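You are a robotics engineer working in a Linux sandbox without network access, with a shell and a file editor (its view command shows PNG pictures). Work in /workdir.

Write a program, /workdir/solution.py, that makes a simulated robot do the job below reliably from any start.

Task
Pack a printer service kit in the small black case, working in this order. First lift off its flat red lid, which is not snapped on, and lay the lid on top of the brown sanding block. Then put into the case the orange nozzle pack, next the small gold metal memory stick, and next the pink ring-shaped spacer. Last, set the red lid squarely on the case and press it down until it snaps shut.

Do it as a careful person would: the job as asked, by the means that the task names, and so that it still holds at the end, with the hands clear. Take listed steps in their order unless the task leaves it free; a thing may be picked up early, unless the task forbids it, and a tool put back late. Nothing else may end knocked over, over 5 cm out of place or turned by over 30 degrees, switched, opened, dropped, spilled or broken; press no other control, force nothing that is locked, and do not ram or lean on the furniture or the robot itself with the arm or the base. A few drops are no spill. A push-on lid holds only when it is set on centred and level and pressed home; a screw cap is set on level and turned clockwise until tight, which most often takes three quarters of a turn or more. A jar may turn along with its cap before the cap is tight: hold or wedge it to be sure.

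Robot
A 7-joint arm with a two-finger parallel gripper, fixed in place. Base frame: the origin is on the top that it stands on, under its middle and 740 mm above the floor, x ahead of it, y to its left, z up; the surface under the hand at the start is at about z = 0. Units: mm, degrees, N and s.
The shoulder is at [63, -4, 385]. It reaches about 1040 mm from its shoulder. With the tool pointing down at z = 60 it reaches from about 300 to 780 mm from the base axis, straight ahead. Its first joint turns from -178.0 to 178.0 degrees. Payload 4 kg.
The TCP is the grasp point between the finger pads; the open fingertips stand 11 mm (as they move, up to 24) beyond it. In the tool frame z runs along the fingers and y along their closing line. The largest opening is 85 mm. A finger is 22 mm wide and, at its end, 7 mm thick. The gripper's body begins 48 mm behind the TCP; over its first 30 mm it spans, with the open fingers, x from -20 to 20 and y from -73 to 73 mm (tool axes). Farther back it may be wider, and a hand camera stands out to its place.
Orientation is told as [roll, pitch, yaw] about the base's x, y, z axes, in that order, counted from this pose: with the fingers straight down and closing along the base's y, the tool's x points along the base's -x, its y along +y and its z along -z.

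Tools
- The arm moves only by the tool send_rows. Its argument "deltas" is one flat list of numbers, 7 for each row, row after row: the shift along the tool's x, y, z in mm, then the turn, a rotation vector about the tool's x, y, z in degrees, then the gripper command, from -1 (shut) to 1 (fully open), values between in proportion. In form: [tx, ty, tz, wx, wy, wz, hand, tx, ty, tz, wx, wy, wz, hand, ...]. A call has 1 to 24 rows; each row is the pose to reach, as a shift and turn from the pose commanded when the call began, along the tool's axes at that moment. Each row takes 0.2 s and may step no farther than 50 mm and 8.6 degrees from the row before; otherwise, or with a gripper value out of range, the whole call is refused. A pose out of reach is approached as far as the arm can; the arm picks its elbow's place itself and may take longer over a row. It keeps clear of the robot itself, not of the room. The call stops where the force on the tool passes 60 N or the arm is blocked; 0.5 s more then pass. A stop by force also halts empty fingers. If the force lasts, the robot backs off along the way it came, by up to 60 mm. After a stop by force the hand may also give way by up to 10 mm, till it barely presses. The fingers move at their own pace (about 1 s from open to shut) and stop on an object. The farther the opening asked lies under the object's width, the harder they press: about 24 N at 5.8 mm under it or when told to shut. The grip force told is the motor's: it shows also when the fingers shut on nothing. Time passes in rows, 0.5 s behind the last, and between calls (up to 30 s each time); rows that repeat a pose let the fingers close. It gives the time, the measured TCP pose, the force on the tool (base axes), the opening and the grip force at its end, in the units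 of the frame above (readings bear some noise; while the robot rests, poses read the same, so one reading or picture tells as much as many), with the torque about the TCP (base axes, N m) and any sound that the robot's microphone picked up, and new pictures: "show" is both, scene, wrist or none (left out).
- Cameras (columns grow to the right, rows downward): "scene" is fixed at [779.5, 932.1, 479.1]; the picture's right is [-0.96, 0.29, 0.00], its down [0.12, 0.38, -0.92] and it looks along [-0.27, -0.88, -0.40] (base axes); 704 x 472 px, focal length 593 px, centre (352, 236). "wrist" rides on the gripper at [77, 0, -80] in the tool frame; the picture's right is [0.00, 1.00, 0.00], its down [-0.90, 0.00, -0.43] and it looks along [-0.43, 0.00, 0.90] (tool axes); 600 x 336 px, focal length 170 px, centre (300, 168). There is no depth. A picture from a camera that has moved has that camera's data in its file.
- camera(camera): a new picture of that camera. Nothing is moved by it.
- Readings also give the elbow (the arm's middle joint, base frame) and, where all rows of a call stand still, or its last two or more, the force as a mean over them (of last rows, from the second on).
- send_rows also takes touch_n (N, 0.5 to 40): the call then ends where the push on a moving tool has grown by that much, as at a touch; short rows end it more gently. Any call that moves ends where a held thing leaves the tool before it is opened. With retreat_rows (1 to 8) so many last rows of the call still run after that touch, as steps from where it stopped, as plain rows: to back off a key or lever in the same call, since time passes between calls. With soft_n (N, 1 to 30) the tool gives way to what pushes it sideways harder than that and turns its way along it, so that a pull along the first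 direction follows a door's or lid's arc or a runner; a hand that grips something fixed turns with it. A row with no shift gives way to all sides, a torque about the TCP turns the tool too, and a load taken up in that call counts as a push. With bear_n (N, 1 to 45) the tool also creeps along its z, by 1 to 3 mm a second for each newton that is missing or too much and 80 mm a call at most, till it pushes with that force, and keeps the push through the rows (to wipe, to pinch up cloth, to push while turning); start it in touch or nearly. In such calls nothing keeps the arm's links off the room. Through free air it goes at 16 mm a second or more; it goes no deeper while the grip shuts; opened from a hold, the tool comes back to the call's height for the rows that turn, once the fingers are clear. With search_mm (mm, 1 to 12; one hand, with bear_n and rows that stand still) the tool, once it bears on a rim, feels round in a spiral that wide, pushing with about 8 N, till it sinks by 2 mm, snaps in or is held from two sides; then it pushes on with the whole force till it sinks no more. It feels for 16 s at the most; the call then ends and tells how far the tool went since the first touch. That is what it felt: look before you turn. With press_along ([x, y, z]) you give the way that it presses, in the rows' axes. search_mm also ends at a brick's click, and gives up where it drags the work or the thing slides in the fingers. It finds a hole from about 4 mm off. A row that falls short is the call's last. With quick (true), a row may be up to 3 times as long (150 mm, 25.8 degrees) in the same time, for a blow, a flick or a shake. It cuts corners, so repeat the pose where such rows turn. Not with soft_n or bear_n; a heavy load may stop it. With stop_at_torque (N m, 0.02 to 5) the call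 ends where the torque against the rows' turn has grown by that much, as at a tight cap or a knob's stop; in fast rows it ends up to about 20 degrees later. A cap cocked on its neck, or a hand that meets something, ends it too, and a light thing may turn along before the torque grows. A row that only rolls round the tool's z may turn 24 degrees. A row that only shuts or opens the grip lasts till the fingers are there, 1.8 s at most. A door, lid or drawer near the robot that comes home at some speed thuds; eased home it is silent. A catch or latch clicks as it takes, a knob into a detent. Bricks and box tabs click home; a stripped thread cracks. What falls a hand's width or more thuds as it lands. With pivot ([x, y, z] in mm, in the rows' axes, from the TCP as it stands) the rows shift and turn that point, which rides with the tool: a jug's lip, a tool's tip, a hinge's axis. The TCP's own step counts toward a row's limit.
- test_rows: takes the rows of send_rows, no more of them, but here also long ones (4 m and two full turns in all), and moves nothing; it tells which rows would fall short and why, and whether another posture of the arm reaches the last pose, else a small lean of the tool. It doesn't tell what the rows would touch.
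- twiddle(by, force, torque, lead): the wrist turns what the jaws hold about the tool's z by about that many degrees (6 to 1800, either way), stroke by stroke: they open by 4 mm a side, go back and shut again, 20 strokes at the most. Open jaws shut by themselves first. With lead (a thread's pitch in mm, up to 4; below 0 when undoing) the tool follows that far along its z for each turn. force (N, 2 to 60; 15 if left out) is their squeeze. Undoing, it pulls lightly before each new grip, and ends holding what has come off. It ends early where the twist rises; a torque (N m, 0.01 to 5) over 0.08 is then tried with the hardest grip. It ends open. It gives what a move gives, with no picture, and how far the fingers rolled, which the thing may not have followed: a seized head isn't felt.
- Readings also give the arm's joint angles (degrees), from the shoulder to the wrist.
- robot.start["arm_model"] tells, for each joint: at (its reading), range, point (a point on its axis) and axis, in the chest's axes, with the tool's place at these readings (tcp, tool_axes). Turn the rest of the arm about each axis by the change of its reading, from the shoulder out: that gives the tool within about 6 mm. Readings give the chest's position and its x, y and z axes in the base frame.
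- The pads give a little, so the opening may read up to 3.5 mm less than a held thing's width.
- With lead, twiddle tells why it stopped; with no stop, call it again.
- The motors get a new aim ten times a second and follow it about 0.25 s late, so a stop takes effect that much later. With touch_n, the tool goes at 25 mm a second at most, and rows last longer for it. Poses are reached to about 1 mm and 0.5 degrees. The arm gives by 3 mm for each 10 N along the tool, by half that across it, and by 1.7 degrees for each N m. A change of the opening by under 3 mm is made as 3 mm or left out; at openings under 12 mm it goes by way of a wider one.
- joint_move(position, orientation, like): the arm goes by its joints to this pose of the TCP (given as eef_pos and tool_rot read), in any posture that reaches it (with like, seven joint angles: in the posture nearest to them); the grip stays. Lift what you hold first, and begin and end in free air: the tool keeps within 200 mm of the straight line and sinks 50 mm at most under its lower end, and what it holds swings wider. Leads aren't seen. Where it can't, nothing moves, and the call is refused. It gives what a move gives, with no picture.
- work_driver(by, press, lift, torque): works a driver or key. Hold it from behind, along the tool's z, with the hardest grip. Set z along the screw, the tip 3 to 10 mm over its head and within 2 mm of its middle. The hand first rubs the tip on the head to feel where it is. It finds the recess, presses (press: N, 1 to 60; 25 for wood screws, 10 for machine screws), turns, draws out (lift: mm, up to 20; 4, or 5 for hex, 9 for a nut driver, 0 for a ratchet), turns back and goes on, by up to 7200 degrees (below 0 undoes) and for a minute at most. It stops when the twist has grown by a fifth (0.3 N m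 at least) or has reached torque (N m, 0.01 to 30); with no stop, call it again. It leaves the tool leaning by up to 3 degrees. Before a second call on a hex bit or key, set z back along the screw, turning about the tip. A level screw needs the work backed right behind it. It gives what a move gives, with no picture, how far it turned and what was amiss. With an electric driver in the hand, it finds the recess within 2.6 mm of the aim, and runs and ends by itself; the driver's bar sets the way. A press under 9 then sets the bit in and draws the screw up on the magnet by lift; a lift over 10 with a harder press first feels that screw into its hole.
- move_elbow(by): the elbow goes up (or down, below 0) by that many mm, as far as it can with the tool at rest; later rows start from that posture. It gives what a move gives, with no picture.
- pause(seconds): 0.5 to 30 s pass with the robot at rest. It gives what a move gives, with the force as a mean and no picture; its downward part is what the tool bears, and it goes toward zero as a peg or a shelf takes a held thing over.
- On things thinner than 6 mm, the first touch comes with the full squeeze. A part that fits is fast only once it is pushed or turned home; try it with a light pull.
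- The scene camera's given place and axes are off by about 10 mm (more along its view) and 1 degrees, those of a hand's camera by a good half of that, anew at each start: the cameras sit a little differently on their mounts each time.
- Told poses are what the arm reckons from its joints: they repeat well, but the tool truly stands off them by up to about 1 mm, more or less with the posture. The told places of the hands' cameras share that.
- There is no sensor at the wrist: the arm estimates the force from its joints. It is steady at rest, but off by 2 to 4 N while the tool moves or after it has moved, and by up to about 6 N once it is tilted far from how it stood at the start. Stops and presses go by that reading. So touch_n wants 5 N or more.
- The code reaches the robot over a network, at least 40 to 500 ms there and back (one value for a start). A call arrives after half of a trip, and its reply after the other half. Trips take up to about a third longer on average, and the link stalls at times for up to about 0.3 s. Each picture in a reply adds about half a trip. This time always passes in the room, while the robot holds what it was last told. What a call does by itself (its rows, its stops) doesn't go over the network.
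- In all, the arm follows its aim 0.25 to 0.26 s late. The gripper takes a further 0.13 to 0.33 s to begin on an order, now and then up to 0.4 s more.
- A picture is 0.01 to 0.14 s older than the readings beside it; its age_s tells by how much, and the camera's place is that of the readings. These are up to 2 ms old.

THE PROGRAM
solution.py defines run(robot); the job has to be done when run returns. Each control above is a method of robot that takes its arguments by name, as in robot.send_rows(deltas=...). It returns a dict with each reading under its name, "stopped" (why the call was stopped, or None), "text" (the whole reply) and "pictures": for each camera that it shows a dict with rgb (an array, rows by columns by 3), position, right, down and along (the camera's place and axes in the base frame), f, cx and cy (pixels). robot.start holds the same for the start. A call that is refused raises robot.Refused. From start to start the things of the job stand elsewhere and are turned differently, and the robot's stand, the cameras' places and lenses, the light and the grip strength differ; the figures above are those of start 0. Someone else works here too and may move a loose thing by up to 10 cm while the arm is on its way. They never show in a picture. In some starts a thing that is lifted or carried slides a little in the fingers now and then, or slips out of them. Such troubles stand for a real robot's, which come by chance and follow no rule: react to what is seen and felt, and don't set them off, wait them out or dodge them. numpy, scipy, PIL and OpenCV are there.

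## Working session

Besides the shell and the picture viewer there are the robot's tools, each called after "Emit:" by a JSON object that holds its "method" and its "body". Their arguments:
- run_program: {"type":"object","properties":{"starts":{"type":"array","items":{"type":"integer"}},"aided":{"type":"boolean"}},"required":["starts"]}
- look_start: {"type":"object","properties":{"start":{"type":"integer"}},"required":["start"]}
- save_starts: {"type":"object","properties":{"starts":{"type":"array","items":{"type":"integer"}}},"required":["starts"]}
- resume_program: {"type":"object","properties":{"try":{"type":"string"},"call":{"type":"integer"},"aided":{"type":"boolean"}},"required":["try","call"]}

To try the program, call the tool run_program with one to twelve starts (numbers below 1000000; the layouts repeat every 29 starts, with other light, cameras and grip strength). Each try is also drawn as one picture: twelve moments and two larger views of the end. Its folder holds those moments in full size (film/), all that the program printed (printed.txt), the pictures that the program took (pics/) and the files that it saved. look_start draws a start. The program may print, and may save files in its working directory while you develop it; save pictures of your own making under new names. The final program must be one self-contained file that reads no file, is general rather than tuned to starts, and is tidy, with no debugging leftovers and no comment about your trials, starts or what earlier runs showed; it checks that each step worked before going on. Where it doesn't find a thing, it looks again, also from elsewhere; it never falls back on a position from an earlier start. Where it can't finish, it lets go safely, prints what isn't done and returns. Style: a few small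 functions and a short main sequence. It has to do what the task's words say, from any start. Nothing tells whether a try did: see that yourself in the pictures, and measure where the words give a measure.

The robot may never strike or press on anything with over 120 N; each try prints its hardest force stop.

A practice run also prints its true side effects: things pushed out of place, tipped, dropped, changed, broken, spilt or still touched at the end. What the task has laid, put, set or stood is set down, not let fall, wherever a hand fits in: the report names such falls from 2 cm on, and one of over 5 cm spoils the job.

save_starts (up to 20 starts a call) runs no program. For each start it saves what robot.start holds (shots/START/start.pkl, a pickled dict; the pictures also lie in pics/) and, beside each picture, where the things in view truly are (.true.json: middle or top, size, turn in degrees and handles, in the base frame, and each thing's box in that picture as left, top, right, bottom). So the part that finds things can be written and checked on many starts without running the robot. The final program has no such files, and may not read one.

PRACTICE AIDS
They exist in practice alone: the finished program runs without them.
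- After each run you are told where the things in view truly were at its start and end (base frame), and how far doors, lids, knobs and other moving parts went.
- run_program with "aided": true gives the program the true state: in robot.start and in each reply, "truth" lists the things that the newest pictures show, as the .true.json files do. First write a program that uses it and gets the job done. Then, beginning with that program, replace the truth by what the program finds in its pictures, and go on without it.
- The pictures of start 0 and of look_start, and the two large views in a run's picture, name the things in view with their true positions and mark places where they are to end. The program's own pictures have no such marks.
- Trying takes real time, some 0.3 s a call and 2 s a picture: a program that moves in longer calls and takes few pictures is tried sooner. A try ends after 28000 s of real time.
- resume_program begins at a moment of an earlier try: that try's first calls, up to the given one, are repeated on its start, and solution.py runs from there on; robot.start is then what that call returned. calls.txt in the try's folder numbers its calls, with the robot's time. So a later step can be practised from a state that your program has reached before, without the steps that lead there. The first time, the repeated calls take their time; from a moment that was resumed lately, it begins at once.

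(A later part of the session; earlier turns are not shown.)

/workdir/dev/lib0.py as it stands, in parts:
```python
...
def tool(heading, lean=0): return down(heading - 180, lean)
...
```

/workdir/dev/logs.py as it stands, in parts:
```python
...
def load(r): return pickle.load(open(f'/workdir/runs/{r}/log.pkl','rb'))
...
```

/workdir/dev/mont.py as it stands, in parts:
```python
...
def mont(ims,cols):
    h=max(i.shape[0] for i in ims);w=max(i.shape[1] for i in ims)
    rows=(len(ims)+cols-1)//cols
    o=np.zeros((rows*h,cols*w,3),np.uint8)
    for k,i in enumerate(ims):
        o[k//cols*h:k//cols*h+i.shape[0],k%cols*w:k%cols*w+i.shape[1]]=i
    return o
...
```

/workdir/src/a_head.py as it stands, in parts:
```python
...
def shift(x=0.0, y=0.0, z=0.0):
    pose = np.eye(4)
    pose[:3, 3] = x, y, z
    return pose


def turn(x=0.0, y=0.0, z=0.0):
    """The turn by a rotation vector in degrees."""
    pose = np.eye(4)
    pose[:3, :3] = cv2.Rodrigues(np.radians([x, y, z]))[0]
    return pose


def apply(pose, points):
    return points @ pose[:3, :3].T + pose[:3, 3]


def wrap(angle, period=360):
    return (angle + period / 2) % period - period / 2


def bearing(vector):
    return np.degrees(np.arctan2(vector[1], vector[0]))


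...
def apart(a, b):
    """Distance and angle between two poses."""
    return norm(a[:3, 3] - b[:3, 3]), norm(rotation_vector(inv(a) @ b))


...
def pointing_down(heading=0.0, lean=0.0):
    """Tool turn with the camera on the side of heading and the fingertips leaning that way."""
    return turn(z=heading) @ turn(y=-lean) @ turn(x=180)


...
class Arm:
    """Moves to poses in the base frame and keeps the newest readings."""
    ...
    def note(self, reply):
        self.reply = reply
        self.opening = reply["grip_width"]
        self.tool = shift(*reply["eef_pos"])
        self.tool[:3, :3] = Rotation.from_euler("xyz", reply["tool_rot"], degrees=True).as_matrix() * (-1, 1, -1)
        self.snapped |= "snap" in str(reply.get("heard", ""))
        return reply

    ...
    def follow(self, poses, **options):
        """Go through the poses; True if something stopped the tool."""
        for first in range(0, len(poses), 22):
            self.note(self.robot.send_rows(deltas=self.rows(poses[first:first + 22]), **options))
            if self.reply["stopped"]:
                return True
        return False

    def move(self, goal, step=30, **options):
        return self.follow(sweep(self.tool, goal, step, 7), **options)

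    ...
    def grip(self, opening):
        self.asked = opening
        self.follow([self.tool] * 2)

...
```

View /workdir/dev/m1.png

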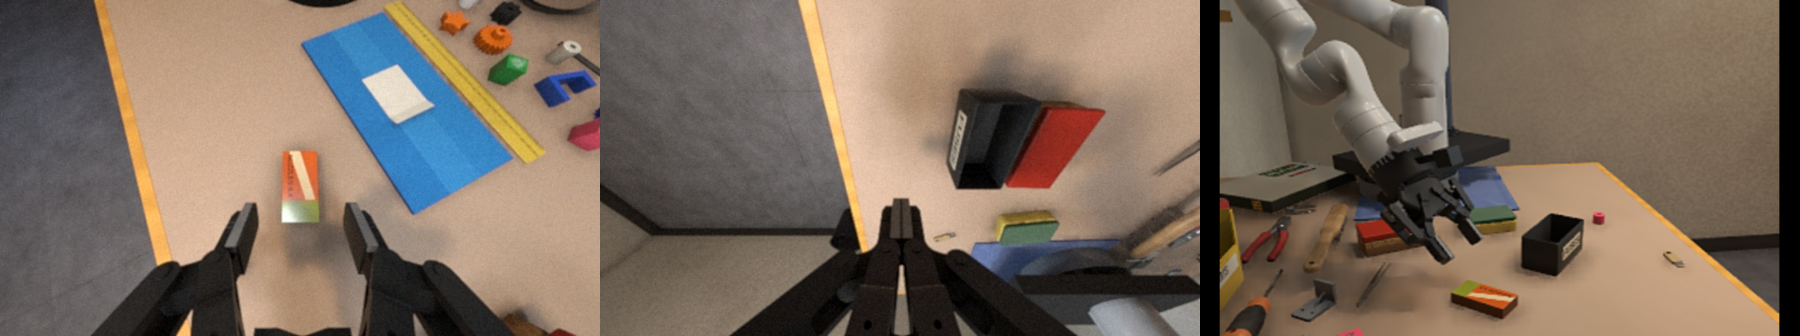

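```bash
cd /workdir && awk '$2>72 && $2<85' runs/008_start24/calls.txt | tr '\n' ';'; cat > dev/e4.py <<'E'

def posture(tool):
    wrist = apply(tool, np.array([0, 0, -310])) - (60, 0, 385)
    d = norm(wrist); j1 = bearing(wrist)
    j4 = np.degrees(np.arccos((d * d - 421 ** 2 - 314 ** 2) / (2 * 421 * 314)))
    j2 = np.degrees(np.arccos(wrist[2] / d) - np.arccos((421 ** 2 + d * d - 314 ** 2) / (2 * 421 * d)))
    M = (turn(y=-j2 - j4) @ turn(z=-j1) @ tool @ turn(z=180))[:3, :3]
    a, b, c = Rotation.from_matrix(M).as_euler('ZYZ', degrees=True)
    j5, j6, j7 = (-a, b, -c) if abs(a) < 90 else (wrap(180 - a), -b, wrap(180 - c))
    return [float(v) for v in (j1, j2, 0, j4, j5, j6, j7)]
def jm(arm, tool):
    t = arm.reply['time']
    e = Rotation.from_matrix(tool[:3, :3] * (-1, 1, -1)).as_euler('xyz', degrees=True)
    arm.note(arm.robot.joint_move(position=tool[:3, 3].tolist(), orientation=e.tolist(), like=posture(tool)))
    print('jm', round(arm.reply['time'] - t, 1), np.round(posture(tool)), np.round(arm.reply['joint angles']), np.round(apart(arm.tool, tool), 1), arm.opening, arm.reply['stopped'])
def run(robot):
    arm = Arm(robot); arm.asked = 60
    def say(tag):
        arm.follow([arm.tool], show='wrist'); r = arm.reply
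        print(tag, r['eef_pos'], r['tool_rot'], r['ft_force'], r['grip_width'], r['grasp_force'], [(t['centre'], t['yaw'], t['tilt']) for t in r['truth'] if 'nozzle' in t['name']])
    say('at'); arm.grip(0); say('gripped')
    for k in range(4):
        arm.move(shift(z=5) @ arm.tool); say('up')
    arm.move(shift(z=120) @ arm.tool); say('high')
    jm(arm, arm.tool)
    jm(arm, shift(500, 380, 170) @ pointing_down(-10, 15))
    jm(arm, shift(400, 340, 170) @ pointing_down(90, 0))
    jm(arm, shift(400, 300, 170) @ pointing_down(90, 0))
    jm(arm, shift(400, 200, 170) @ pointing_down(40, 30))
    jm(arm, shift(400, 200, 170) @ pointing_down(-60, 0)); say('end')
E
cat src/a_head.py dev/e4.py > solution.py
```

```text
40 72.4 s send_rows;41 73.3 s send_rows;42 74.4 s send_rows;43 78.5 s send_rows;44 79.5 s send_rows;45 81.7 s send_rows;46 83.4 s send_rows;47 84.6 s send_rows;
```

```bash
cd /workdir; ls; cat src/a_head.py
```

```text
dev
pics
runs
shots
solution.py
src
start0
"""Pack the printer service kit in the black case and snap its red lid shut.

Poses are 4x4 matrices in the base frame (mm). A thing's pose is that of its middle, with x along
its length. Things are found by fitting their known shapes to the hand camera's pictures.
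"""
from dataclasses import dataclass
from itertools import product

import cv2
import numpy as np
from numpy.linalg import inv, norm
from scipy.optimize import least_squares
from scipy.spatial.transform import Rotation

SIZE = {"lid": (112, 62, 12), "case": (110, 60, 60), "block": (110, 62, 30),
        "pack": (80, 40, 18), "stick": (50, 16, 6), "spacer": (22, 22, 20)}
WALL, FLOOR, RIM = 3, 4, 60     # of the case
PACK_PITCH = 52                 # the fingers don't fit in beside the pack, so it goes in nose first
CLEAR = 78                      # hand and load travel above this height
TOUCH = 6                       # N
OPEN = 85
CORNERS = np.array(list(product((-0.5, 0.5), repeat=3)))


class Retry(Exception):
    """A step went wrong and has to be begun anew."""


class GiveUp(Exception):
    """The job can't be finished."""


# ---------------------------------------------------------------- geometry

def shift(x=0.0, y=0.0, z=0.0):
    pose = np.eye(4)
    pose[:3, 3] = x, y, z
    return pose


def turn(x=0.0, y=0.0, z=0.0):
    """The turn by a rotation vector in degrees."""
    pose = np.eye(4)
    pose[:3, :3] = cv2.Rodrigues(np.radians([x, y, z]))[0]
    return pose


def apply(pose, points):
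    return points @ pose[:3, :3].T + pose[:3, 3]


def wrap(angle, period=360):
    return (angle + period / 2) % period - period / 2


def bearing(vector):
    return np.degrees(np.arctan2(vector[1], vector[0]))


def rotation_vector(pose):
    return Rotation.from_matrix(pose[:3, :3]).as_rotvec(degrees=True)


def apart(a, b):
    """Distance and angle between two poses."""
    return norm(a[:3, 3] - b[:3, 3]), norm(rotation_vector(inv(a) @ b))


def lowest(pose, size):
    return pose[2, 3] - np.abs(pose[2, :3]) @ size / 2


def box(x, y, z):
    """A box, as pose and size, from its spans along the axes."""
    spans = np.array([x, y, z], float)
    return shift(*spans.mean(1)), np.abs(spans[:, 1] - spans[:, 0])


def moved(pose, boxes):
    return [(pose @ place, size) for place, size in boxes]


def gap(boxes, others):
    """Least room between two sets of boxes, by separating axes; negative if they overlap."""
    (a, size_a), (b, size_b) = (map(np.array, zip(*group)) for group in (boxes, others))
    axes_a, axes_b = np.broadcast_arrays(a[:, None, :3, :3].swapaxes(2, 3), b[None, :, :3, :3].swapaxes(2, 3))
    crossed = np.cross(axes_a[:, :, :, None], axes_b[:, :, None]).reshape(len(a), len(b), 9, 3)
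    axes = np.concatenate([axes_a, axes_b, crossed / np.maximum(norm(crossed, axis=3, keepdims=True), 1e-6)], 2)
    between = np.abs(np.einsum("abki,abi->abk", axes, a[:, None, :3, 3] - b[None, :, :3, 3]))
    half_a = np.einsum("abkj,aj->abk", np.abs(axes @ axes_a.swapaxes(2, 3)), size_a / 2)
    half_b = np.einsum("abkj,bj->abk", np.abs(axes @ axes_b.swapaxes(2, 3)), size_b / 2)
    room = np.where(norm(axes, axis=3) > 0.5, between - half_a - half_b, -np.inf)
    return room.max(2).min()


# ---------------------------------------------------------------- the arm

def pointing_down(heading=0.0, lean=0.0):
    """Tool turn with the camera on the side of heading and the fingertips leaning that way."""
    return turn(z=heading) @ turn(y=-lean) @ turn(x=180)


def fingertip(opening):
    """How far the fingertips stand beyond the TCP; they swing on 57.5 mm links."""
    return np.sqrt(57.5 ** 2 - (opening / 2 - 5.5) ** 2) - 33


def hand_boxes(opening):
    """The hand in the tool frame: fingertips, fingers, knuckles, links, palm and camera."""
    tip, half = fingertip(opening), opening / 2
    fingers = [box((-11, 11), (side * half, side * (half + thick)), (tip - end, tip - start))
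               for thick, start, end in ((7, 0, 6.5), (13.5, 6.5, 39)) for side in (-1, 1)]
    links = 62 + opening / 7
    return fingers + [box((-20, 20), (-half - 32, half + 32), (tip - 66, tip - 39)),
                      box((-20, 20), (-links, links), (-100, tip - 66)),
                      box((-58, 42), (-42, 42), (-300, -72)),
                      box((40, 100), (-20, 20), (-150, -68))]


def twist(tool):
    """The tool's heading counted from straight outward, and its tilt as a rotation vector."""
    axis = np.cross((0, 0, -1), tool[:3, 2])
    tilt = axis / max(norm(axis), 1e-9) * np.degrees(np.arctan2(norm(axis), -tool[2, 2]))
    return wrap(bearing((turn(*-tilt) @ tool)[:, 0]) - bearing(tool[:, 3])), tilt


def strain(tool):
    """How awkward a tool pose is for the arm; infinite if it is out of reach."""
    wrist = apply(tool, np.array([0, 0, -310]))
    stretch = np.hypot(norm(wrist[:2]) - 60, wrist[2] - 385)
    roll = abs(twist(tool)[0])
    if not 250 < stretch < 722 or roll > 150:
        return np.inf
    return max(0, stretch - 690, 275 - stretch) / 10 + roll / 200 + max(0, roll - 100) / 15


def sweep(start, goal, step, swing):
    """Poses from start to goal round the base, with the wrist kept off its end stop."""
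    def numbers(tool):
        roll, tilt = twist(tool)
        return np.array([norm(tool[:2, 3]), bearing(tool[:, 3]), tool[2, 3], roll, *tilt])

    first, change = numbers(start), numbers(goal) - numbers(start)
    change[1] = wrap(change[1])
    length = norm([change[0], np.radians(change[1]) * (first[0] + max(change[0], 0)), change[2]])
    count = max(1, int(np.ceil(max(length / step, (abs(change[1] + change[3]) + norm(change[4:])) / swing))))
    poses = []
    for radius, angle, z, roll, *tilt in first + np.outer(np.arange(1, count + 1) / count, change):
        place = apply(turn(z=angle), np.array([radius, 0, z]))
        poses.append(shift(*place) @ turn(*tilt) @ pointing_down(angle + roll))
    return poses


class Arm:
    """Moves to poses in the base frame and keeps the newest readings."""

    def __init__(self, robot):
        self.robot = robot
        self.asked = OPEN       # the opening last asked for
        self.load = None        # name of the held thing and its pose in the tool frame
        self.snapped = False
        self.note(robot.start)

    def note(self, reply):
        self.reply = reply
        self.opening = reply["grip_width"]
        self.tool = shift(*reply["eef_pos"])
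        self.tool[:3, :3] = Rotation.from_euler("xyz", reply["tool_rot"], degrees=True).as_matrix() * (-1, 1, -1)
        self.snapped |= "snap" in str(reply.get("heard", ""))
        return reply

    def rows(self, poses):
        steps = [inv(self.tool) @ pose for pose in poses]
        return [float(v) for step in steps for v in (*step[:3, 3], *rotation_vector(step), 2 * self.asked / OPEN - 1)]

    def follow(self, poses, **options):
        """Go through the poses; True if something stopped the tool."""
        for first in range(0, len(poses), 22):
            self.note(self.robot.send_rows(deltas=self.rows(poses[first:first + 22]), **options))
            if self.reply["stopped"]:
                return True
        return False

    def move(self, goal, step=30, **options):
        return self.follow(sweep(self.tool, goal, step, 7), **options)

    def feel(self, goal):
        """Move gently; True if the tool touched something on the way."""
        return self.move(goal, step=4, touch_n=TOUCH)

    def grip(self, opening):
        self.asked = opening
        self.follow([self.tool] * 2)

    def boxes(self):
        """Hand and load in the tool frame."""
        return hand_boxes(self.opening) + ([(self.load[1], SIZE[self.load[0]])] if self.load else [])

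    def headroom(self, tool):
        return min(lowest(*part) for part in moved(tool, self.boxes())) - CLEAR

    def above(self, tool):
        """The pose straight over this one in which hand and load clear everything on the bench."""
        return shift(z=max(0, -self.headroom(tool))) @ tool

    def route(self, goal, start=None):
        start = self.tool if start is None else start
        top = self.above(start)
        rise = sweep(start, top, 25, 7) if top[2, 3] > start[2, 3] + 1 else []
        return rise + [self.above(pose) for pose in sweep(top, self.above(goal), 32, 7)]

    def can_reach(self, poses):
        poses = poses[::-1][::len(poses) // 24 + 1][::-1]
        return "would fall short" not in self.robot.test_rows(deltas=self.rows(poses))

    def travel(self, goal):
        """Go over the things on the bench to the pose above goal."""
        if self.follow(self.route(goal)):
            raise Retry("stopped on the way")
        distance, angle = apart(self.tool, self.above(goal))
        if distance > 8 or angle > 4:
            raise Retry("a pose was out of reach")

    def straighten(self, height=260):
        """Point down at that height with the elbow up and the wrist in the middle of its range."""
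        angle = bearing(self.tool[:, 3])
        place = apply(turn(z=angle), np.array([np.clip(norm(self.tool[:2, 3]), 400, 600), 0, height]))
        self.move(shift(z=max(0, 200 - self.tool[2, 3])) @ self.tool)
        self.note(self.robot.joint_move(position=place.tolist(), orientation=[0, 0, float(wrap(angle + 180))],
                                        like=[float(angle), 30, 0, 85, 0, 65, 0]))
```

```bash
cd /workdir; cat src/c_plan.py; cat src/d_job.py; cat dev/aided.py; cat dev/e4.py
```

```text
# ---------------------------------------------------------------- choosing grips and places

@dataclass
class Grip:
    thing: np.ndarray       # the thing's pose, its axes named to suit the grip
    tool: np.ndarray
    width: float            # between the fingers when they hold it
    opening: float          # to come down with
    cost: float


def grip_at(thing, tip, heading, lean, width, play, cost):
    """The grip with the middle of the closed fingertips at tip, in the thing's frame."""
    tool = thing @ shift(*tip) @ pointing_down(heading, lean) @ shift(z=-fingertip(width))
    return Grip(thing, tool, width, min(OPEN, width + 2 * play), cost + abs(lean) / 25 + (10 - play) / 6)


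def either_way(pose):
    return [pose, pose @ turn(z=180)]


def plain_grips(name, pose, headings, leans, offsets=(0,), depth=None):
    """Grips from above with the fingertips' lower corners that deep under the thing's top."""
    length, width, height = SIZE[name]
    depth = height - 1 if depth is None else depth
    for heading, lean, offset, play in product(headings, leans, offsets, (10, 4)):
        lengthwise = heading % 180 == 90 and length > width
        if not (lengthwise and offset):
            slope = np.radians(lean)
            tip = apply(turn(z=heading), np.array([offset + 8 * np.sin(slope), 0, 0]))
            tip[2] = height / 2 - depth + 11 * abs(np.sin(slope))
            yield grip_at(pose, tip, heading, lean, length if lengthwise else width, play,
                          2 * lengthwise + abs(offset) / 15)


def lid_grips(bench, lid):
    on_case = abs(lid[2, 3] - RIM - 7) < 4     # the case is narrower than its lid, so the fingers can go deeper
    return plain_grips("lid", lid, (0, 180), (0, -8, 8, -16, 16, 28), (0, -20, 20), 17 if on_case else 11)


def pack_grips(bench, pack):
    """Grips on the tail end that leave the fingertips just over the rim when the nose is on the floor."""
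    length, width, height = SIZE["pack"]
    pitch = np.radians(PACK_PITCH)
    for pose, lean, heading, play in product(either_way(pack), (50, 42, 34, 26, 18, 10, 0), (0, 180), (10, 4)):
        slope = np.radians(lean)
        up = 2.5 + 22 * np.sin(slope)           # the fingertips' front corner, from the pack's underside
        back = (RIM + 1.5 - FLOOR - up * np.cos(pitch)) / np.sin(pitch)
        tip = length / 2 - back - 11 * np.cos(slope), 0, up - 11 * np.sin(slope) - height / 2
        grip = grip_at(pose, tip, heading, -lean if heading else lean, width, play, 0)
        grip.cost += abs(lean - 42) / 12 - lean / 25
        yield grip


def stick_grips(bench, stick):
    return plain_grips("stick", stick, (0, 90, 180, 270), (0, -15, 15, -26, 26), (0, -10, 10))


def spacer_grips(bench, spacer):
    upright = shift(*spacer[:3, 3])
    return (grip for yaw in range(0, 360, 20)
            for grip in plain_grips("spacer", upright @ turn(z=yaw), (0,), (0, -12, 12, 24, 36), depth=13))


def resting(name, pose, z):
    return shift(z=z - lowest(pose, SIZE[name])) @ pose


def on_block(bench):
    block = bench.poses["block"]
    for x, y, yaw in product((0, -12, 12), (0, -7, 7, -14, 14), (0, 90, 180, 270)):
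        yield resting("lid", block @ shift(x, y) @ turn(z=yaw), SIZE["block"][2]), np.hypot(x, y) / 5 + yaw % 180 / 90


def on_case(bench):
    return ((resting("lid", case, RIM + 1), 0) for case in either_way(bench.poses["case"]))


def on_case_floor(bench):
    """The pack nose down, its nose so far forward that it has room to settle flat."""
    pitch = np.radians(PACK_PITCH)
    length, _, height = SIZE["pack"]
    x = SIZE["case"][0] / 2 - WALL - 4 - (length * np.cos(pitch) + height * np.sin(pitch)) / 2
    return ((resting("pack", case @ shift(x) @ turn(y=PACK_PITCH), FLOOR), 0) for case in either_way(bench.poses["case"]))


def on_pack(bench, name):
    """Places on the pack's top: the stick on one half, the spacer on the other."""
    case = bench.poses["case"]
    middle = (inv(case) @ bench.poses["pack"])[0, 3]
    sides = (-1, 1) if name == "stick" else (-np.sign((inv(case) @ bench.poses["stick"])[0, 3] - middle),)
    for side, (out, cost), y, yaw in product(sides, ((20, 0), (16, 0.5), (24, 0.5), (8, 2), (2, 3)), (0, -5, 5), (0, 90, 180, 270)):
        if name == "spacer" or yaw % 180 == 0:
            pose = case @ shift(middle + side * out, y) @ turn(z=yaw)
            yield resting(name, pose, FLOOR + SIZE["pack"][2]), cost + abs(y) / 5


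def obstacles(bench, *others):
    """Boxes for the known things, but for those named; the case is its four walls."""
    boxes = [(pose, SIZE[name]) for name, pose in bench.poses.items() if name not in others + ("case",)]
    x, y, z = np.array(SIZE["case"]) / 2
    walls = [box((side * x, side * (x - WALL)), (-y, y), (-z, z)) for side in (-1, 1)]
    walls += [box((-x, x), (side * y, side * (y - WALL)), (-z, z)) for side in (-1, 1)]
    return boxes + moved(bench.poses["case"], walls)


def crowding(boxes, others, wanted):
    """Cost of having less room than wanted."""
    room = gap(boxes, others)
    return max(0, wanted - room) / 2 + (30 - 5 * room if room < 0 else 0)


def pick_cost(bench, name, grip):
    cost = grip.cost + strain(grip.tool) + strain(shift(z=CLEAR) @ grip.tool)
    if cost == np.inf:
        return cost
    hand = moved(grip.tool, hand_boxes(grip.opening))
    if min(lowest(*part) for part in hand[4:]) < 15:
        return np.inf
    support = [other for other in bench.poses if bench.carries(other, name)]
    return cost + crowding(hand, obstacles(bench, name, *support), 6) + bench.clutter(hand)


def best_place(bench, name, places, held, width):
    """Cost, tool pose and thing's pose for the best way to set down what is held so."""
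    hand, best = hand_boxes(width + 5), (np.inf, None, None)
    for place, cost in sorted(places, key=lambda option: option[1]):
        if cost >= best[0]:
            break
        level = place @ inv(held)
        options = [(level, cost)]
        if name in ("stick", "spacer"):         # these may be set down on an edge, with the tool upright
            tilt = twist(level)[1]
            thing = resting(name, shift(*place[:3, 3]) @ turn(*-tilt) @ shift(*-place[:3, 3]) @ place, lowest(place, SIZE[name]))
            options.append((thing @ inv(held), cost + 0.2 + norm(tilt) / 10))
        for tool, total in options:
            total += strain(tool) + strain(shift(z=50) @ tool)
            if total < best[0]:
                thing, parts = tool @ held, moved(tool, hand)
                beside = obstacles(bench, name, "pack", "block") if name != "lid" else obstacles(bench, name, "block")
                if name == "lid" and place[2, 3] > RIM:
                    beside = obstacles(bench, name)[:-4]
                elif name == "pack":
                    parts = parts[2:]
                total += crowding(parts, beside, 4) + crowding([(thing, SIZE[name])], beside, 3)
                if total < best[0]:
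                    best = total, tool, thing
    return best


def best_grips(bench, name, grips, places):
    """The grips that allow both taking the thing and setting it down, best first."""
    places, ranked, known = list(places), [], {}
    for cost, grip in sorted(((pick_cost(bench, name, grip), grip) for grip in grips), key=lambda option: option[0]):
        if cost == np.inf or (len(ranked) > 5 and cost > sorted(total for total, _ in ranked)[5]):
            break
        held = inv(grip.tool) @ grip.thing
        key = held.round(1).tobytes()
        if key not in known:
            known[key] = best_place(bench, name, places, held, grip.width)[0]
        ranked.append((cost + known[key], grip))
    return [(cost, grip) for cost, grip in sorted(ranked, key=lambda option: option[0])[:6] if cost < np.inf]


# ---------------------------------------------------------------- taking and setting down

def pick(arm, bench, name, grips, places):
    """Take the thing with a grip that also lets it be set down on one of the places."""
    for _ in range(4):
        before = bench.poses[name]
        ranked = best_grips(bench, name, grips(bench, before), places(bench))
        grip = next((grip for _, grip in ranked if arm.can_reach(arm.route(grip.tool) + [grip.tool])), None)
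        if grip is None:
            return False
        arm.asked = grip.opening
        arm.travel(shift(z=50) @ grip.tool)
        change = bench.locate(name) @ inv(before)
        distance, angle = apart(change @ grip.tool, grip.tool)
        if distance < 12 and angle < 10:
            break
    else:
        raise Retry(f"the {name} doesn't stay put")
    goal = change @ grip.tool
    arm.move(shift(z=arm.tool[2, 3] - goal[2, 3]) @ goal)
    if arm.feel(goal) and arm.tool[2, 3] > goal[2, 3] + 3:
        raise Retry(f"the fingers met something over the {name}")
    if apart(arm.tool, goal)[0] > 0.7:
        arm.feel(goal)
    held = inv(arm.tool) @ change @ grip.thing
    arm.grip(0)
    if abs(arm.opening - grip.width) > 4:
        raise Retry(f"the fingers missed the {name}")
    arm.load = name, shift(y=-held[1, 3]) @ held
    if arm.move(arm.above(shift(z=12) @ arm.tool), step=20):
        raise Retry(f"the {name} didn't come up")
    return True


def set_down(arm, bench, support, places):
    """Set the held thing down on or in its support, and let go only once it is felt to rest."""
    name = arm.load[0]
    for _ in range(4):
        _, goal, _ = best_place(bench, name, places(bench), arm.load[1], arm.opening)
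        if goal is None:
            raise Retry(f"the {name} can't be set down as it is held")
        side = np.sign((inv(goal) @ arm.tool)[1, 3])
        arm.travel(goal @ shift(y=100 * side))
        bench.check_load()
        bench.locate(support)
        _, goal, _ = best_place(bench, name, places(bench), arm.load[1], arm.opening)
        arm.travel(goal)
        bench.check_load()
        bench.locate(support)
        _, better, _ = best_place(bench, name, places(bench), arm.load[1], arm.opening)
        if better is not None and apart(better, goal)[0] < 10:
            break
    goal = better
    arm.move(arm.above(goal))
    touched = arm.feel(shift(z=-6) @ goal)
    print('  down', name, (arm.tool[:3, 3] - goal[:3, 3]).round(1), touched)
    if not touched or arm.tool[2, 3] > goal[2, 3] + 8 or arm.opening < 3:
        raise Retry(f"the {name} didn't come to rest where it should")
    bench.poses[name], arm.load = arm.tool @ arm.load[1], None
    arm.grip(arm.opening + 6)
    arm.move(arm.above(shift(z=50) @ arm.tool), step=15)


def carry(arm, bench, name, grips, support, places):
    for attempt in range(5):
        try:
            if not arm.load and not pick(arm, bench, name, grips, places):
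                raise GiveUp(f"no grip for the {name}")
            set_down(arm, bench, support, places)
            bench.locate(name)
            return
        except Retry as trouble:
            print('RETRY', trouble, arm.reply['stopped'], arm.reply['time'], arm.reply.get('heard'), arm.opening)
            if arm.opening < 3 or not arm.load:
                arm.load = None
                arm.grip(min(OPEN, arm.opening + 8))
            arm.move(arm.above(shift(z=20) @ arm.tool), step=15)
            if not arm.load:
                arm.asked = OPEN
                arm.move(shift(z=60) @ arm.tool)
                bench.locate(name)
                print('  now', bench.truth.get(name))
    raise GiveUp(name)


def press_lid(arm, bench):
    lid = bench.poses["lid"]
    top = shift(*lid[:2, 3], RIM + 13 + fingertip(0)) @ pointing_down(bearing(lid[:, 3]) + wrap(bearing(lid[:, 0]) - bearing(lid[:, 3]), 180))
    arm.asked = 0
    arm.travel(shift(z=15) @ top)
    arm.grip(0)
    arm.feel(shift(z=-4) @ top)
    for force in (15, 22, 30, 40):
        arm.follow([arm.tool] * 6, bear_n=force)
        print('  press', force, arm.reply['ft_force'], arm.reply['eef_pos'], arm.opening, arm.reply.get('heard'), arm.reply['stopped'])
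        if arm.snapped:
            break
    arm.move(shift(z=100) @ arm.tool)


def run(robot):
    arm = Arm(robot)
    bench = Bench(arm)
    bench.survey()
    carry(arm, bench, "lid", lid_grips, "block", on_block)
    carry(arm, bench, "pack", pack_grips, "case", on_case_floor)
    carry(arm, bench, "stick", stick_grips, "case", lambda bench: on_pack(bench, "stick"))
    carry(arm, bench, "spacer", spacer_grips, "case", lambda bench: on_pack(bench, "spacer"))
    carry(arm, bench, "lid", lid_grips, "case", on_case)
    press_lid(arm, bench)
    bench.locate("lid")

import pickle, traceback
NAMES={'fuse case lid':'lid','fuse case':'case','sanding block':'block','nozzle pack':'pack','metal memory stick':'stick','pink printed spacer':'spacer'}
LOG=[]
class Guard:
    def __init__(s, robot, budget):
        s.robot, s.budget, s.start, s.Refused = robot, budget, robot.start, robot.Refused
    def __getattr__(s, name):
        def call(**kw):
            s.budget -= 1
            if s.budget < 0: raise SystemError('call budget')
            r = getattr(s.robot, name)(**kw)
            if r.get('heard'): print('  heard', r['heard'], r.get('time'))
            if name == 'test_rows' and 'would fall short' in r: print('  test', r['text'][:150])
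            elif 'out of reach' in r['text']: print('  reach', r['text'].split('out of reach')[1][:150], r['joint angles'])
            return r
        return call
class Bench:
    def __init__(s, arm):
        s.arm, s.poses, s.truth = arm, {}, {}
        s.read(arm.robot.start, 'start')
    def read(s, r, tag):
        s.seen = {NAMES[t['name']]: t for t in r['truth'] if t['name'] in NAMES}
        s.truth.update(s.seen)
        for n, t in s.seen.items():
            if n not in s.poses: s.poses[n] = shift(*t['centre']) @ turn(z=t.get('yaw', 0))
        LOG.append(dict(tag=tag, pic=r['pictures']['wrist'], scene=r['pictures'].get('scene'), tool=s.arm.tool.copy(), opening=s.arm.opening, load=s.arm.load, seen=dict(s.seen), truth=dict(s.truth), joints=s.arm.reply['joint angles']))
        s.at = s.arm.reply['time']
    def look(s, tag):
        if s.at != s.arm.reply['time']:
            s.arm.follow([s.arm.tool], show='wrist'); s.read(s.arm.reply, tag)
    def carries(s, other, name):
        d = (inv(s.poses[other]) @ s.poses[name])[:3, 3]
        return other != name and abs(d[0]) < SIZE[other][0] / 2 and abs(d[1]) < SIZE[other][1] / 2 and d[2] > 0
    def clutter(s, hand): return 0
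    def locate(s, name):
        s.look(name); t = s.truth[name]; old = s.poses[name]; y0 = bearing(old[:, 0])
        new = shift(*t['centre']) @ turn(z=y0 if name == 'spacer' else y0 + wrap(t.get('yaw', 0) - y0, 180))
        if apart(new, old)[0] > 5 and name != 'pack' or t.get('tilt', 1) > 3: print('  moved', name, old[:3, 3].round(), t, s.arm.reply['time'])
        s.poses[name] = new
        return new
    def check_load(s):
        name, held = s.arm.load; s.look('held ' + name)
        if s.arm.opening < 3: raise Retry('lost')
        c = apply(inv(s.arm.tool), np.array(s.truth[name]['centre'])); d = c - held[:3, 3]
        if name in s.seen:
            if norm(d) > 1.5: print('  slid', name, d.round(1), s.truth[name].get('tilt'), s.arm.reply['time'])
            s.arm.load = name, shift(*d) @ held
    def survey(s):
        arm = s.arm; arm.straighten(); s.look('survey'); c = s.poses['lid'][:3, 3]; a = bearing(c)
        for roll, z, back in ((0, 260, -20), (100, 180, 0), (-100, 180, 0)):
            arm.travel(shift(c[0], c[1], z) @ pointing_down(a + roll, 25 * (roll == 0)) @ shift(back)); s.look('survey')
_run = run
def run(robot):
    try: _run(Guard(robot, 260))
    except Exception: print(traceback.format_exc()[-600:])
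    finally: pickle.dump(LOG, open('log.pkl', 'wb'))

def posture(tool):
    wrist = apply(tool, np.array([0, 0, -310])) - (60, 0, 385)
    d = norm(wrist); j1 = bearing(wrist)
    j4 = np.degrees(np.arccos((d * d - 421 ** 2 - 314 ** 2) / (2 * 421 * 314)))
    j2 = np.degrees(np.arccos(wrist[2] / d) - np.arccos((421 ** 2 + d * d - 314 ** 2) / (2 * 421 * d)))
    M = (turn(y=-j2 - j4) @ turn(z=-j1) @ tool @ turn(z=180))[:3, :3]
    a, b, c = Rotation.from_matrix(M).as_euler('ZYZ', degrees=True)
    j5, j6, j7 = (-a, b, -c) if abs(a) < 90 else (wrap(180 - a), -b, wrap(180 - c))
    return [float(v) for v in (j1, j2, 0, j4, j5, j6, j7)]
def jm(arm, tool):
    t = arm.reply['time']
    e = Rotation.from_matrix(tool[:3, :3] * (-1, 1, -1)).as_euler('xyz', degrees=True)
    arm.note(arm.robot.joint_move(position=tool[:3, 3].tolist(), orientation=e.tolist(), like=posture(tool)))
    print('jm', round(arm.reply['time'] - t, 1), np.round(posture(tool)), np.round(arm.reply['joint angles']), np.round(apart(arm.tool, tool), 1), arm.opening, arm.reply['stopped'])
def run(robot):
    arm = Arm(robot); arm.asked = 60
    def say(tag):
        arm.follow([arm.tool], show='wrist'); r = arm.reply
        print(tag, r['eef_pos'], r['tool_rot'], r['ft_force'], r['grip_width'], r['grasp_force'], [(t['centre'], t['yaw'], t['tilt']) for t in r['truth'] if 'nozzle' in t['name']])
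    say('at'); arm.grip(0); say('gripped')
    for k in range(4):
        arm.move(shift(z=5) @ arm.tool); say('up')
    arm.move(shift(z=120) @ arm.tool); say('high')
    jm(arm, arm.tool)
    jm(arm, shift(500, 380, 170) @ pointing_down(-10, 15))
    jm(arm, shift(400, 340, 170) @ pointing_down(90, 0))
    jm(arm, shift(400, 300, 170) @ pointing_down(90, 0))
    jm(arm, shift(400, 200, 170) @ pointing_down(40, 30))
    jm(arm, shift(400, 200, 170) @ pointing_down(-60, 0)); say('end')
```

Emit:
{"method": "resume_program", "body": {"try": "runs/008_start24", "call": 44, "aided": true}}

```text
start 24: the program ran to its end; ended at 120 s after 20 calls; force stops 0; side effects: none; picture: runs/009_start24/film.png
truly, at the start (base frame, mm): fuse case lid middle [399.0, 344.0, 67.0], turned 180.0 degrees; sanding block middle [385.0, 268.0, 15.0], turned -2.0 degrees; nozzle pack middle [562.0, 307.0, 9.0], turned 155.0 degrees; fuse case middle [400.0, 344.0, 30.0], turned 180.0 degrees; metal memory stick middle [148.0, 347.0, 3.0], turned -62.0 degrees; pink printed spacer middle [598.0, 466.0, 10.0], turned -146.0 degrees; sponge middle [200.0, 200.0, 16.0]
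truly, at the end (base frame, mm): fuse case lid middle [385.0, 260.0, 36.0], turned 178.0 degrees; sanding block middle [385.0, 268.0, 15.0], turned -2.0 degrees; nozzle pack middle [642.0, 365.0, 9.0], turned 155.0 degrees; fuse case middle [400.0, 345.0, 30.0], turned -180.0 degrees; metal memory stick middle [148.0, 347.0, 3.0], turned -62.0 degrees; pink printed spacer middle [598.0, 466.0, 10.0], turned -146.0 degrees; steel tweezers middle [384.0, 20.0, 4.0], turned 166.0 degrees; tweezer leaf middle [387.0, 14.0, 4.0], turned to -0.0 degrees (shut 0.0, open 4.0); sponge middle [200.0, 200.0, 16.0]; pink printed cube middle [538.0, 12.0, 13.0], turned 116.0 degrees; grey printed bracket middle [440.0, -52.0, 18.0], turned -32.0 degrees; blue printed gear middle [535.0, -50.0, 10.0], turned 79.0 degrees; stuck first layer middle [700.0, 190.0, 9.0], turned 180.0 degrees; spare build plate middle [700.0, 190.0, 3.0], turned 180.0 degrees; blue printed hook middle [601.0, -23.0, 8.0], turned -106.0 degrees; green printed cube middle [660.0, 35.0, 13.0], turned -143.0 degrees
truly, parts that move: tweezer leaf turns from 0 (shut) to 4 (open) degrees: -0 at the start, -0 to -0 on the way, -0 at the end
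at [604.2, 383.5, 26.3] [-0.4, 42.0, 153.7] [2.4, 0.3, -0.9] 60.5 0.0 [([643.0, 365.0, 9.0], 154.0, 0)]
gripped [604.2, 383.7, 26.4] [-0.4, 42.0, 153.7] [2.3, 0.3, -0.8] 39.2 27.8 [([643.0, 365.0, 9.0], 154.0, 0)]
up [604.2, 383.2, 31.2] [-0.4, 42.0, 153.7] [1.4, -0.9, -1.0] 39.2 27.6 [([643.0, 364.0, 14.0], 154.0, 0)]
up [604.1, 383.2, 36.4] [-0.4, 42.0, 153.7] [1.8, -0.2, 0.1] 39.2 28.6 [([643.0, 364.0, 17.0], 154.0, 2)]
up [604.2, 383.6, 41.2] [-0.4, 42.0, 153.7] [0.0, 0.5, 0.3] 39.2 28.2 [([643.0, 364.0, 22.0], 154.0, 2)]
up [604.1, 383.3, 45.9] [-0.4, 42.0, 153.7] [1.4, -0.3, 1.3] 39.2 28.2 [([643.0, 364.0, 27.0], 154.0, 2)]
high [604.1, 383.8, 162.7] [-0.4, 42.0, 153.7] [1.2, 0.1, 0.1] 0.0 23.4 [([642.0, 365.0, 9.0], 155.0, 0)]
jm 4.0 [  53.   59.    0.   73.   55.   53. -115.] [  53.   59.    1.   73.   54.   53. -115.] [0.7 0.1] 0.0 None
jm 3.1 [ 47.  46.   0.  86.  19.  41. -71.] [ 48.  46.   0.  86.  19.  42. -71.] [0.8 0.2] 0.0 None
jm 6.7 [45. 39.  0. 98.  0. 43. 45.] [44. 39. -2. 98.  2. 42. 44.] [0.5 0.3] 0.0 None
jm 1.2 [ 41.  37.   0. 103.   0.  40.  49.] [ 40.  37.  -2. 104.   2.  39.  47.] [0.2 0.4] 0.0 None
jm 4.1 [ 24.  30.   0. 144.  19. -24.  -4.] [ 23.  30.  -1. 144.  18. -23.  -2.] [0.3 0.2] 0.0 None
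jm 5.2 [ 30.  32.   0. 115.  -0.  33. -90.] [ 32.  32.   2. 115.  -1.  33. -89.] [0.2 0.4] 0.0 None
end [400.3, 200.1, 169.9] [-0.2, 0.2, 120.3] [0.9, -1.8, 1.5] 0.0 23.7 [([642.0, 365.0, 9.0], 155.0, 0)]
```

```bash
cd /workdir; cat dev/logs.py dev/mont.py dev/plan_test.py; python3 - <<'E'
import sys; sys.path.insert(0,'dev')
from logs import *
L=load('008_start1') if True else None
for i,e in enumerate(L): print(i,e['tag'],e['tool'][:3,3].round(),round(e['opening']),list(e['seen']))
E
```

```text
import pickle,sys,cv2,numpy as np
sys.path.insert(0,'/workdir/dev')
from mont import mont
exec(open('/workdir/src/a_head.py').read())
def load(r): return pickle.load(open(f'/workdir/runs/{r}/log.pkl','rb'))
def lst(r,a=0,b=99):
    for i,e in list(enumerate(load(r)))[a:b]:
        roll,tilt=twist(e['tool']); print(i,e['tag'],e['tool'][:3,3].round(),'roll',round(roll),'tilt',round(norm(tilt)),'w',e['opening'],[round(j) for j in e['joints']])
import sys,pickle,numpy as np,cv2
def mont(ims,cols):
    h=max(i.shape[0] for i in ims);w=max(i.shape[1] for i in ims)
    rows=(len(ims)+cols-1)//cols
    o=np.zeros((rows*h,cols*w,3),np.uint8)
    for k,i in enumerate(ims):
        o[k//cols*h:k//cols*h+i.shape[0],k%cols*w:k%cols*w+i.shape[1]]=i
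    return o
if __name__=='__main__':
    cam=sys.argv[1]; ims=[]
    for s in sys.argv[3:]:
        d=pickle.load(open(f'shots/{s}/start.pkl','rb'))
        i=d['pictures'][cam]['rgb'][...,::-1].copy(); cv2.putText(i,s,(5,20),0,.7,(0,255,255),2); ims.append(i)
    cv2.imwrite(sys.argv[2],mont(ims,2 if cam=='scene' else 3))
import json,time,sys
exec(open('src/a_head.py').read()+open('src/c_plan.py').read())
NAMES={'fuse case lid':'lid','fuse case':'case','sanding block':'block','nozzle pack':'pack','metal memory stick':'stick','pink printed spacer':'spacer'}
class B:
    def carries(s,other,name):
        d=(inv(s.poses[other])@s.poses[name])[:3,3]
        return other!=name and abs(d[0])<SIZE[other][0]/2 and abs(d[1])<SIZE[other][1]/2 and d[2]>0
    def clutter(s,h): return 0
for s in range(29):
    b=B(); b.poses={}
    for t in json.load(open(f'shots/{s}/pics/000_scene.true.json'))['things']:
        if t['name'] in NAMES: b.poses[NAMES[t['name']]]=shift(*t['centre'])@turn(z=t['yaw'])
    o=[];t0=time.time()
    for name,g,pl in (('lid',lid_grips,on_block),('pack',pack_grips,on_case_floor),('stick',stick_grips,lambda b:on_pack(b,'stick')),('spacer',spacer_grips,lambda b:on_pack(b,'spacer')),('lid',lid_grips,on_case)):
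        r=best_grips(b,name,g(b,b.poses[name]),pl(b))
        if not r: o.append(name+' NONE'); b.poses[name]=resting(name,b.poses['case'],4); continue
        c,gr=r[0]; held=inv(gr.tool)@gr.thing
        c2,tool,th=best_place(b,name,pl(b),held,gr.width)
        o.append(f"{name} {c-c2:.0f}+{c2:.0f} w{gr.width}/{gr.opening} r{twist(gr.tool)[0]:.0f} l{norm(twist(gr.tool)[1]):.0f}>{norm(twist(tool)[1]):.0f}")
        b.poses[name]=th if name!='pack' else resting(name,b.poses['case'],4)
    print(s,' | '.join(o),f'{time.time()-t0:.0f}s')
0 start [453.  83. 353.] 85 ['lid', 'block', 'pack', 'case', 'stick', 'spacer']
1 survey [452.  83. 260.] 85 ['lid', 'block', 'pack', 'case', 'stick', 'spacer']
2 survey [348. 219. 252.] 85 ['lid', 'block', 'pack', 'case', 'stick', 'spacer']
3 survey [363. 228. 179.] 85 ['lid', 'block', 'pack', 'case', 'stick', 'spacer']
4 survey [363. 228. 180.] 85 ['lid', 'block', 'pack', 'case', 'stick', 'spacer']
5 lid [363. 228. 125.] 82 ['lid', 'block', 'pack', 'case', 'stick', 'spacer']
6 held lid [469. 115.  96.] 62 ['lid', 'block', 'pack', 'case', 'stick', 'spacer']
7 held lid [382.  68.  96.] 62 ['lid', 'block', 'pack', 'case', 'stick', 'spacer']
8 lid [381.  68.  98.] 68 ['lid', 'block', 'pack', 'case', 'stick', 'spacer']
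9 pack [667. 435.  97.] 60 ['lid', 'block', 'pack', 'case', 'stick', 'spacer']
10 held pack [448. 280. 160.] 39 ['lid', 'block', 'pack', 'case', 'stick', 'spacer']
11 held pack [364. 226. 161.] 39 ['lid', 'block', 'pack', 'case', 'stick', 'spacer']
12 pack [364. 226. 136.] 45 ['lid', 'block', 'pack', 'case', 'stick', 'spacer']
13 stick [413. 407. 101.] 36 ['lid', 'block', 'pack', 'case', 'stick', 'spacer']
14 held stick [458. 265. 102.] 16 ['lid', 'block', 'pack', 'case', 'stick', 'spacer']
15 held stick [373. 211. 103.] 16 ['lid', 'block', 'pack', 'case', 'stick', 'spacer']
16 stick [374. 212. 102.] 22 ['lid', 'block', 'pack', 'case', 'stick', 'spacer']
17 spacer [470. 124. 102.] 42 ['lid', 'block', 'pack', 'case', 'stick', 'spacer']
18 held spacer [405. 159. 110.] 21 ['lid', 'block', 'pack', 'case', 'stick', 'spacer']
19 held spacer [351. 244. 109.] 21 ['lid', 'block', 'pack', 'case', 'stick', 'spacer']
20 spacer [350. 244. 104.] 27 ['lid', 'block', 'pack', 'case', 'stick', 'spacer']
21 lid [381.  68. 102.] 82 ['lid', 'block', 'pack', 'case', 'stick', 'spacer']
22 held lid [278. 173.  98.] 62 ['lid', 'block', 'pack', 'case', 'stick', 'spacer']
23 held lid [363. 229.  97.] 62 ['lid', 'block', 'pack', 'case', 'stick', 'spacer']
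24 lid [364. 228. 131.] 68 ['lid', 'block', 'pack', 'case', 'stick', 'spacer']
25 lid [363. 228. 191.] 0 ['lid', 'block', 'pack', 'case', 'stick', 'spacer']
```

View /workdir/start0/pics/000_scene.png

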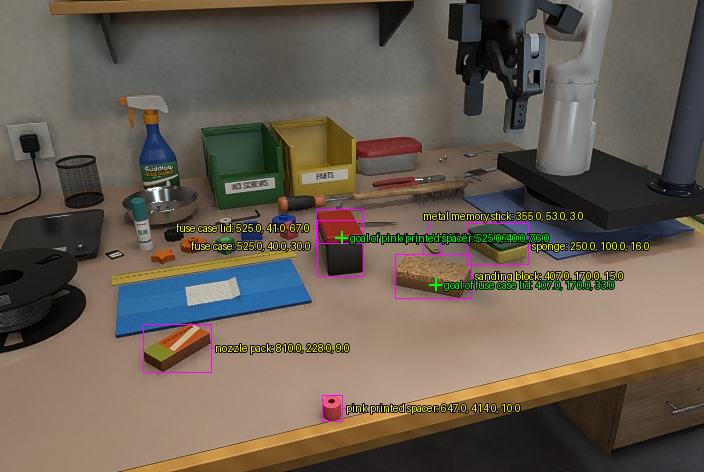

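```bash
cd /workdir; python3 - <<'E'
import sys; sys.path.insert(0,'dev')
from logs import *
L=load('008_start1')
def im(i):
    a=L[i]['pic']['rgb'][...,::-1].copy(); cv2.putText(a,f"{i} {L[i]['tag']}",(5,18),0,.6,(0,255,255),2); return a
cv2.imwrite('/tmp/a.png',mont([im(i) for i in (0,2,3,5,6,7,8,9,10,11,12,13)],3))
cv2.imwrite('/tmp/b.png',mont([im(i) for i in range(14,26)],3))
E
```

```text
(no output)
```

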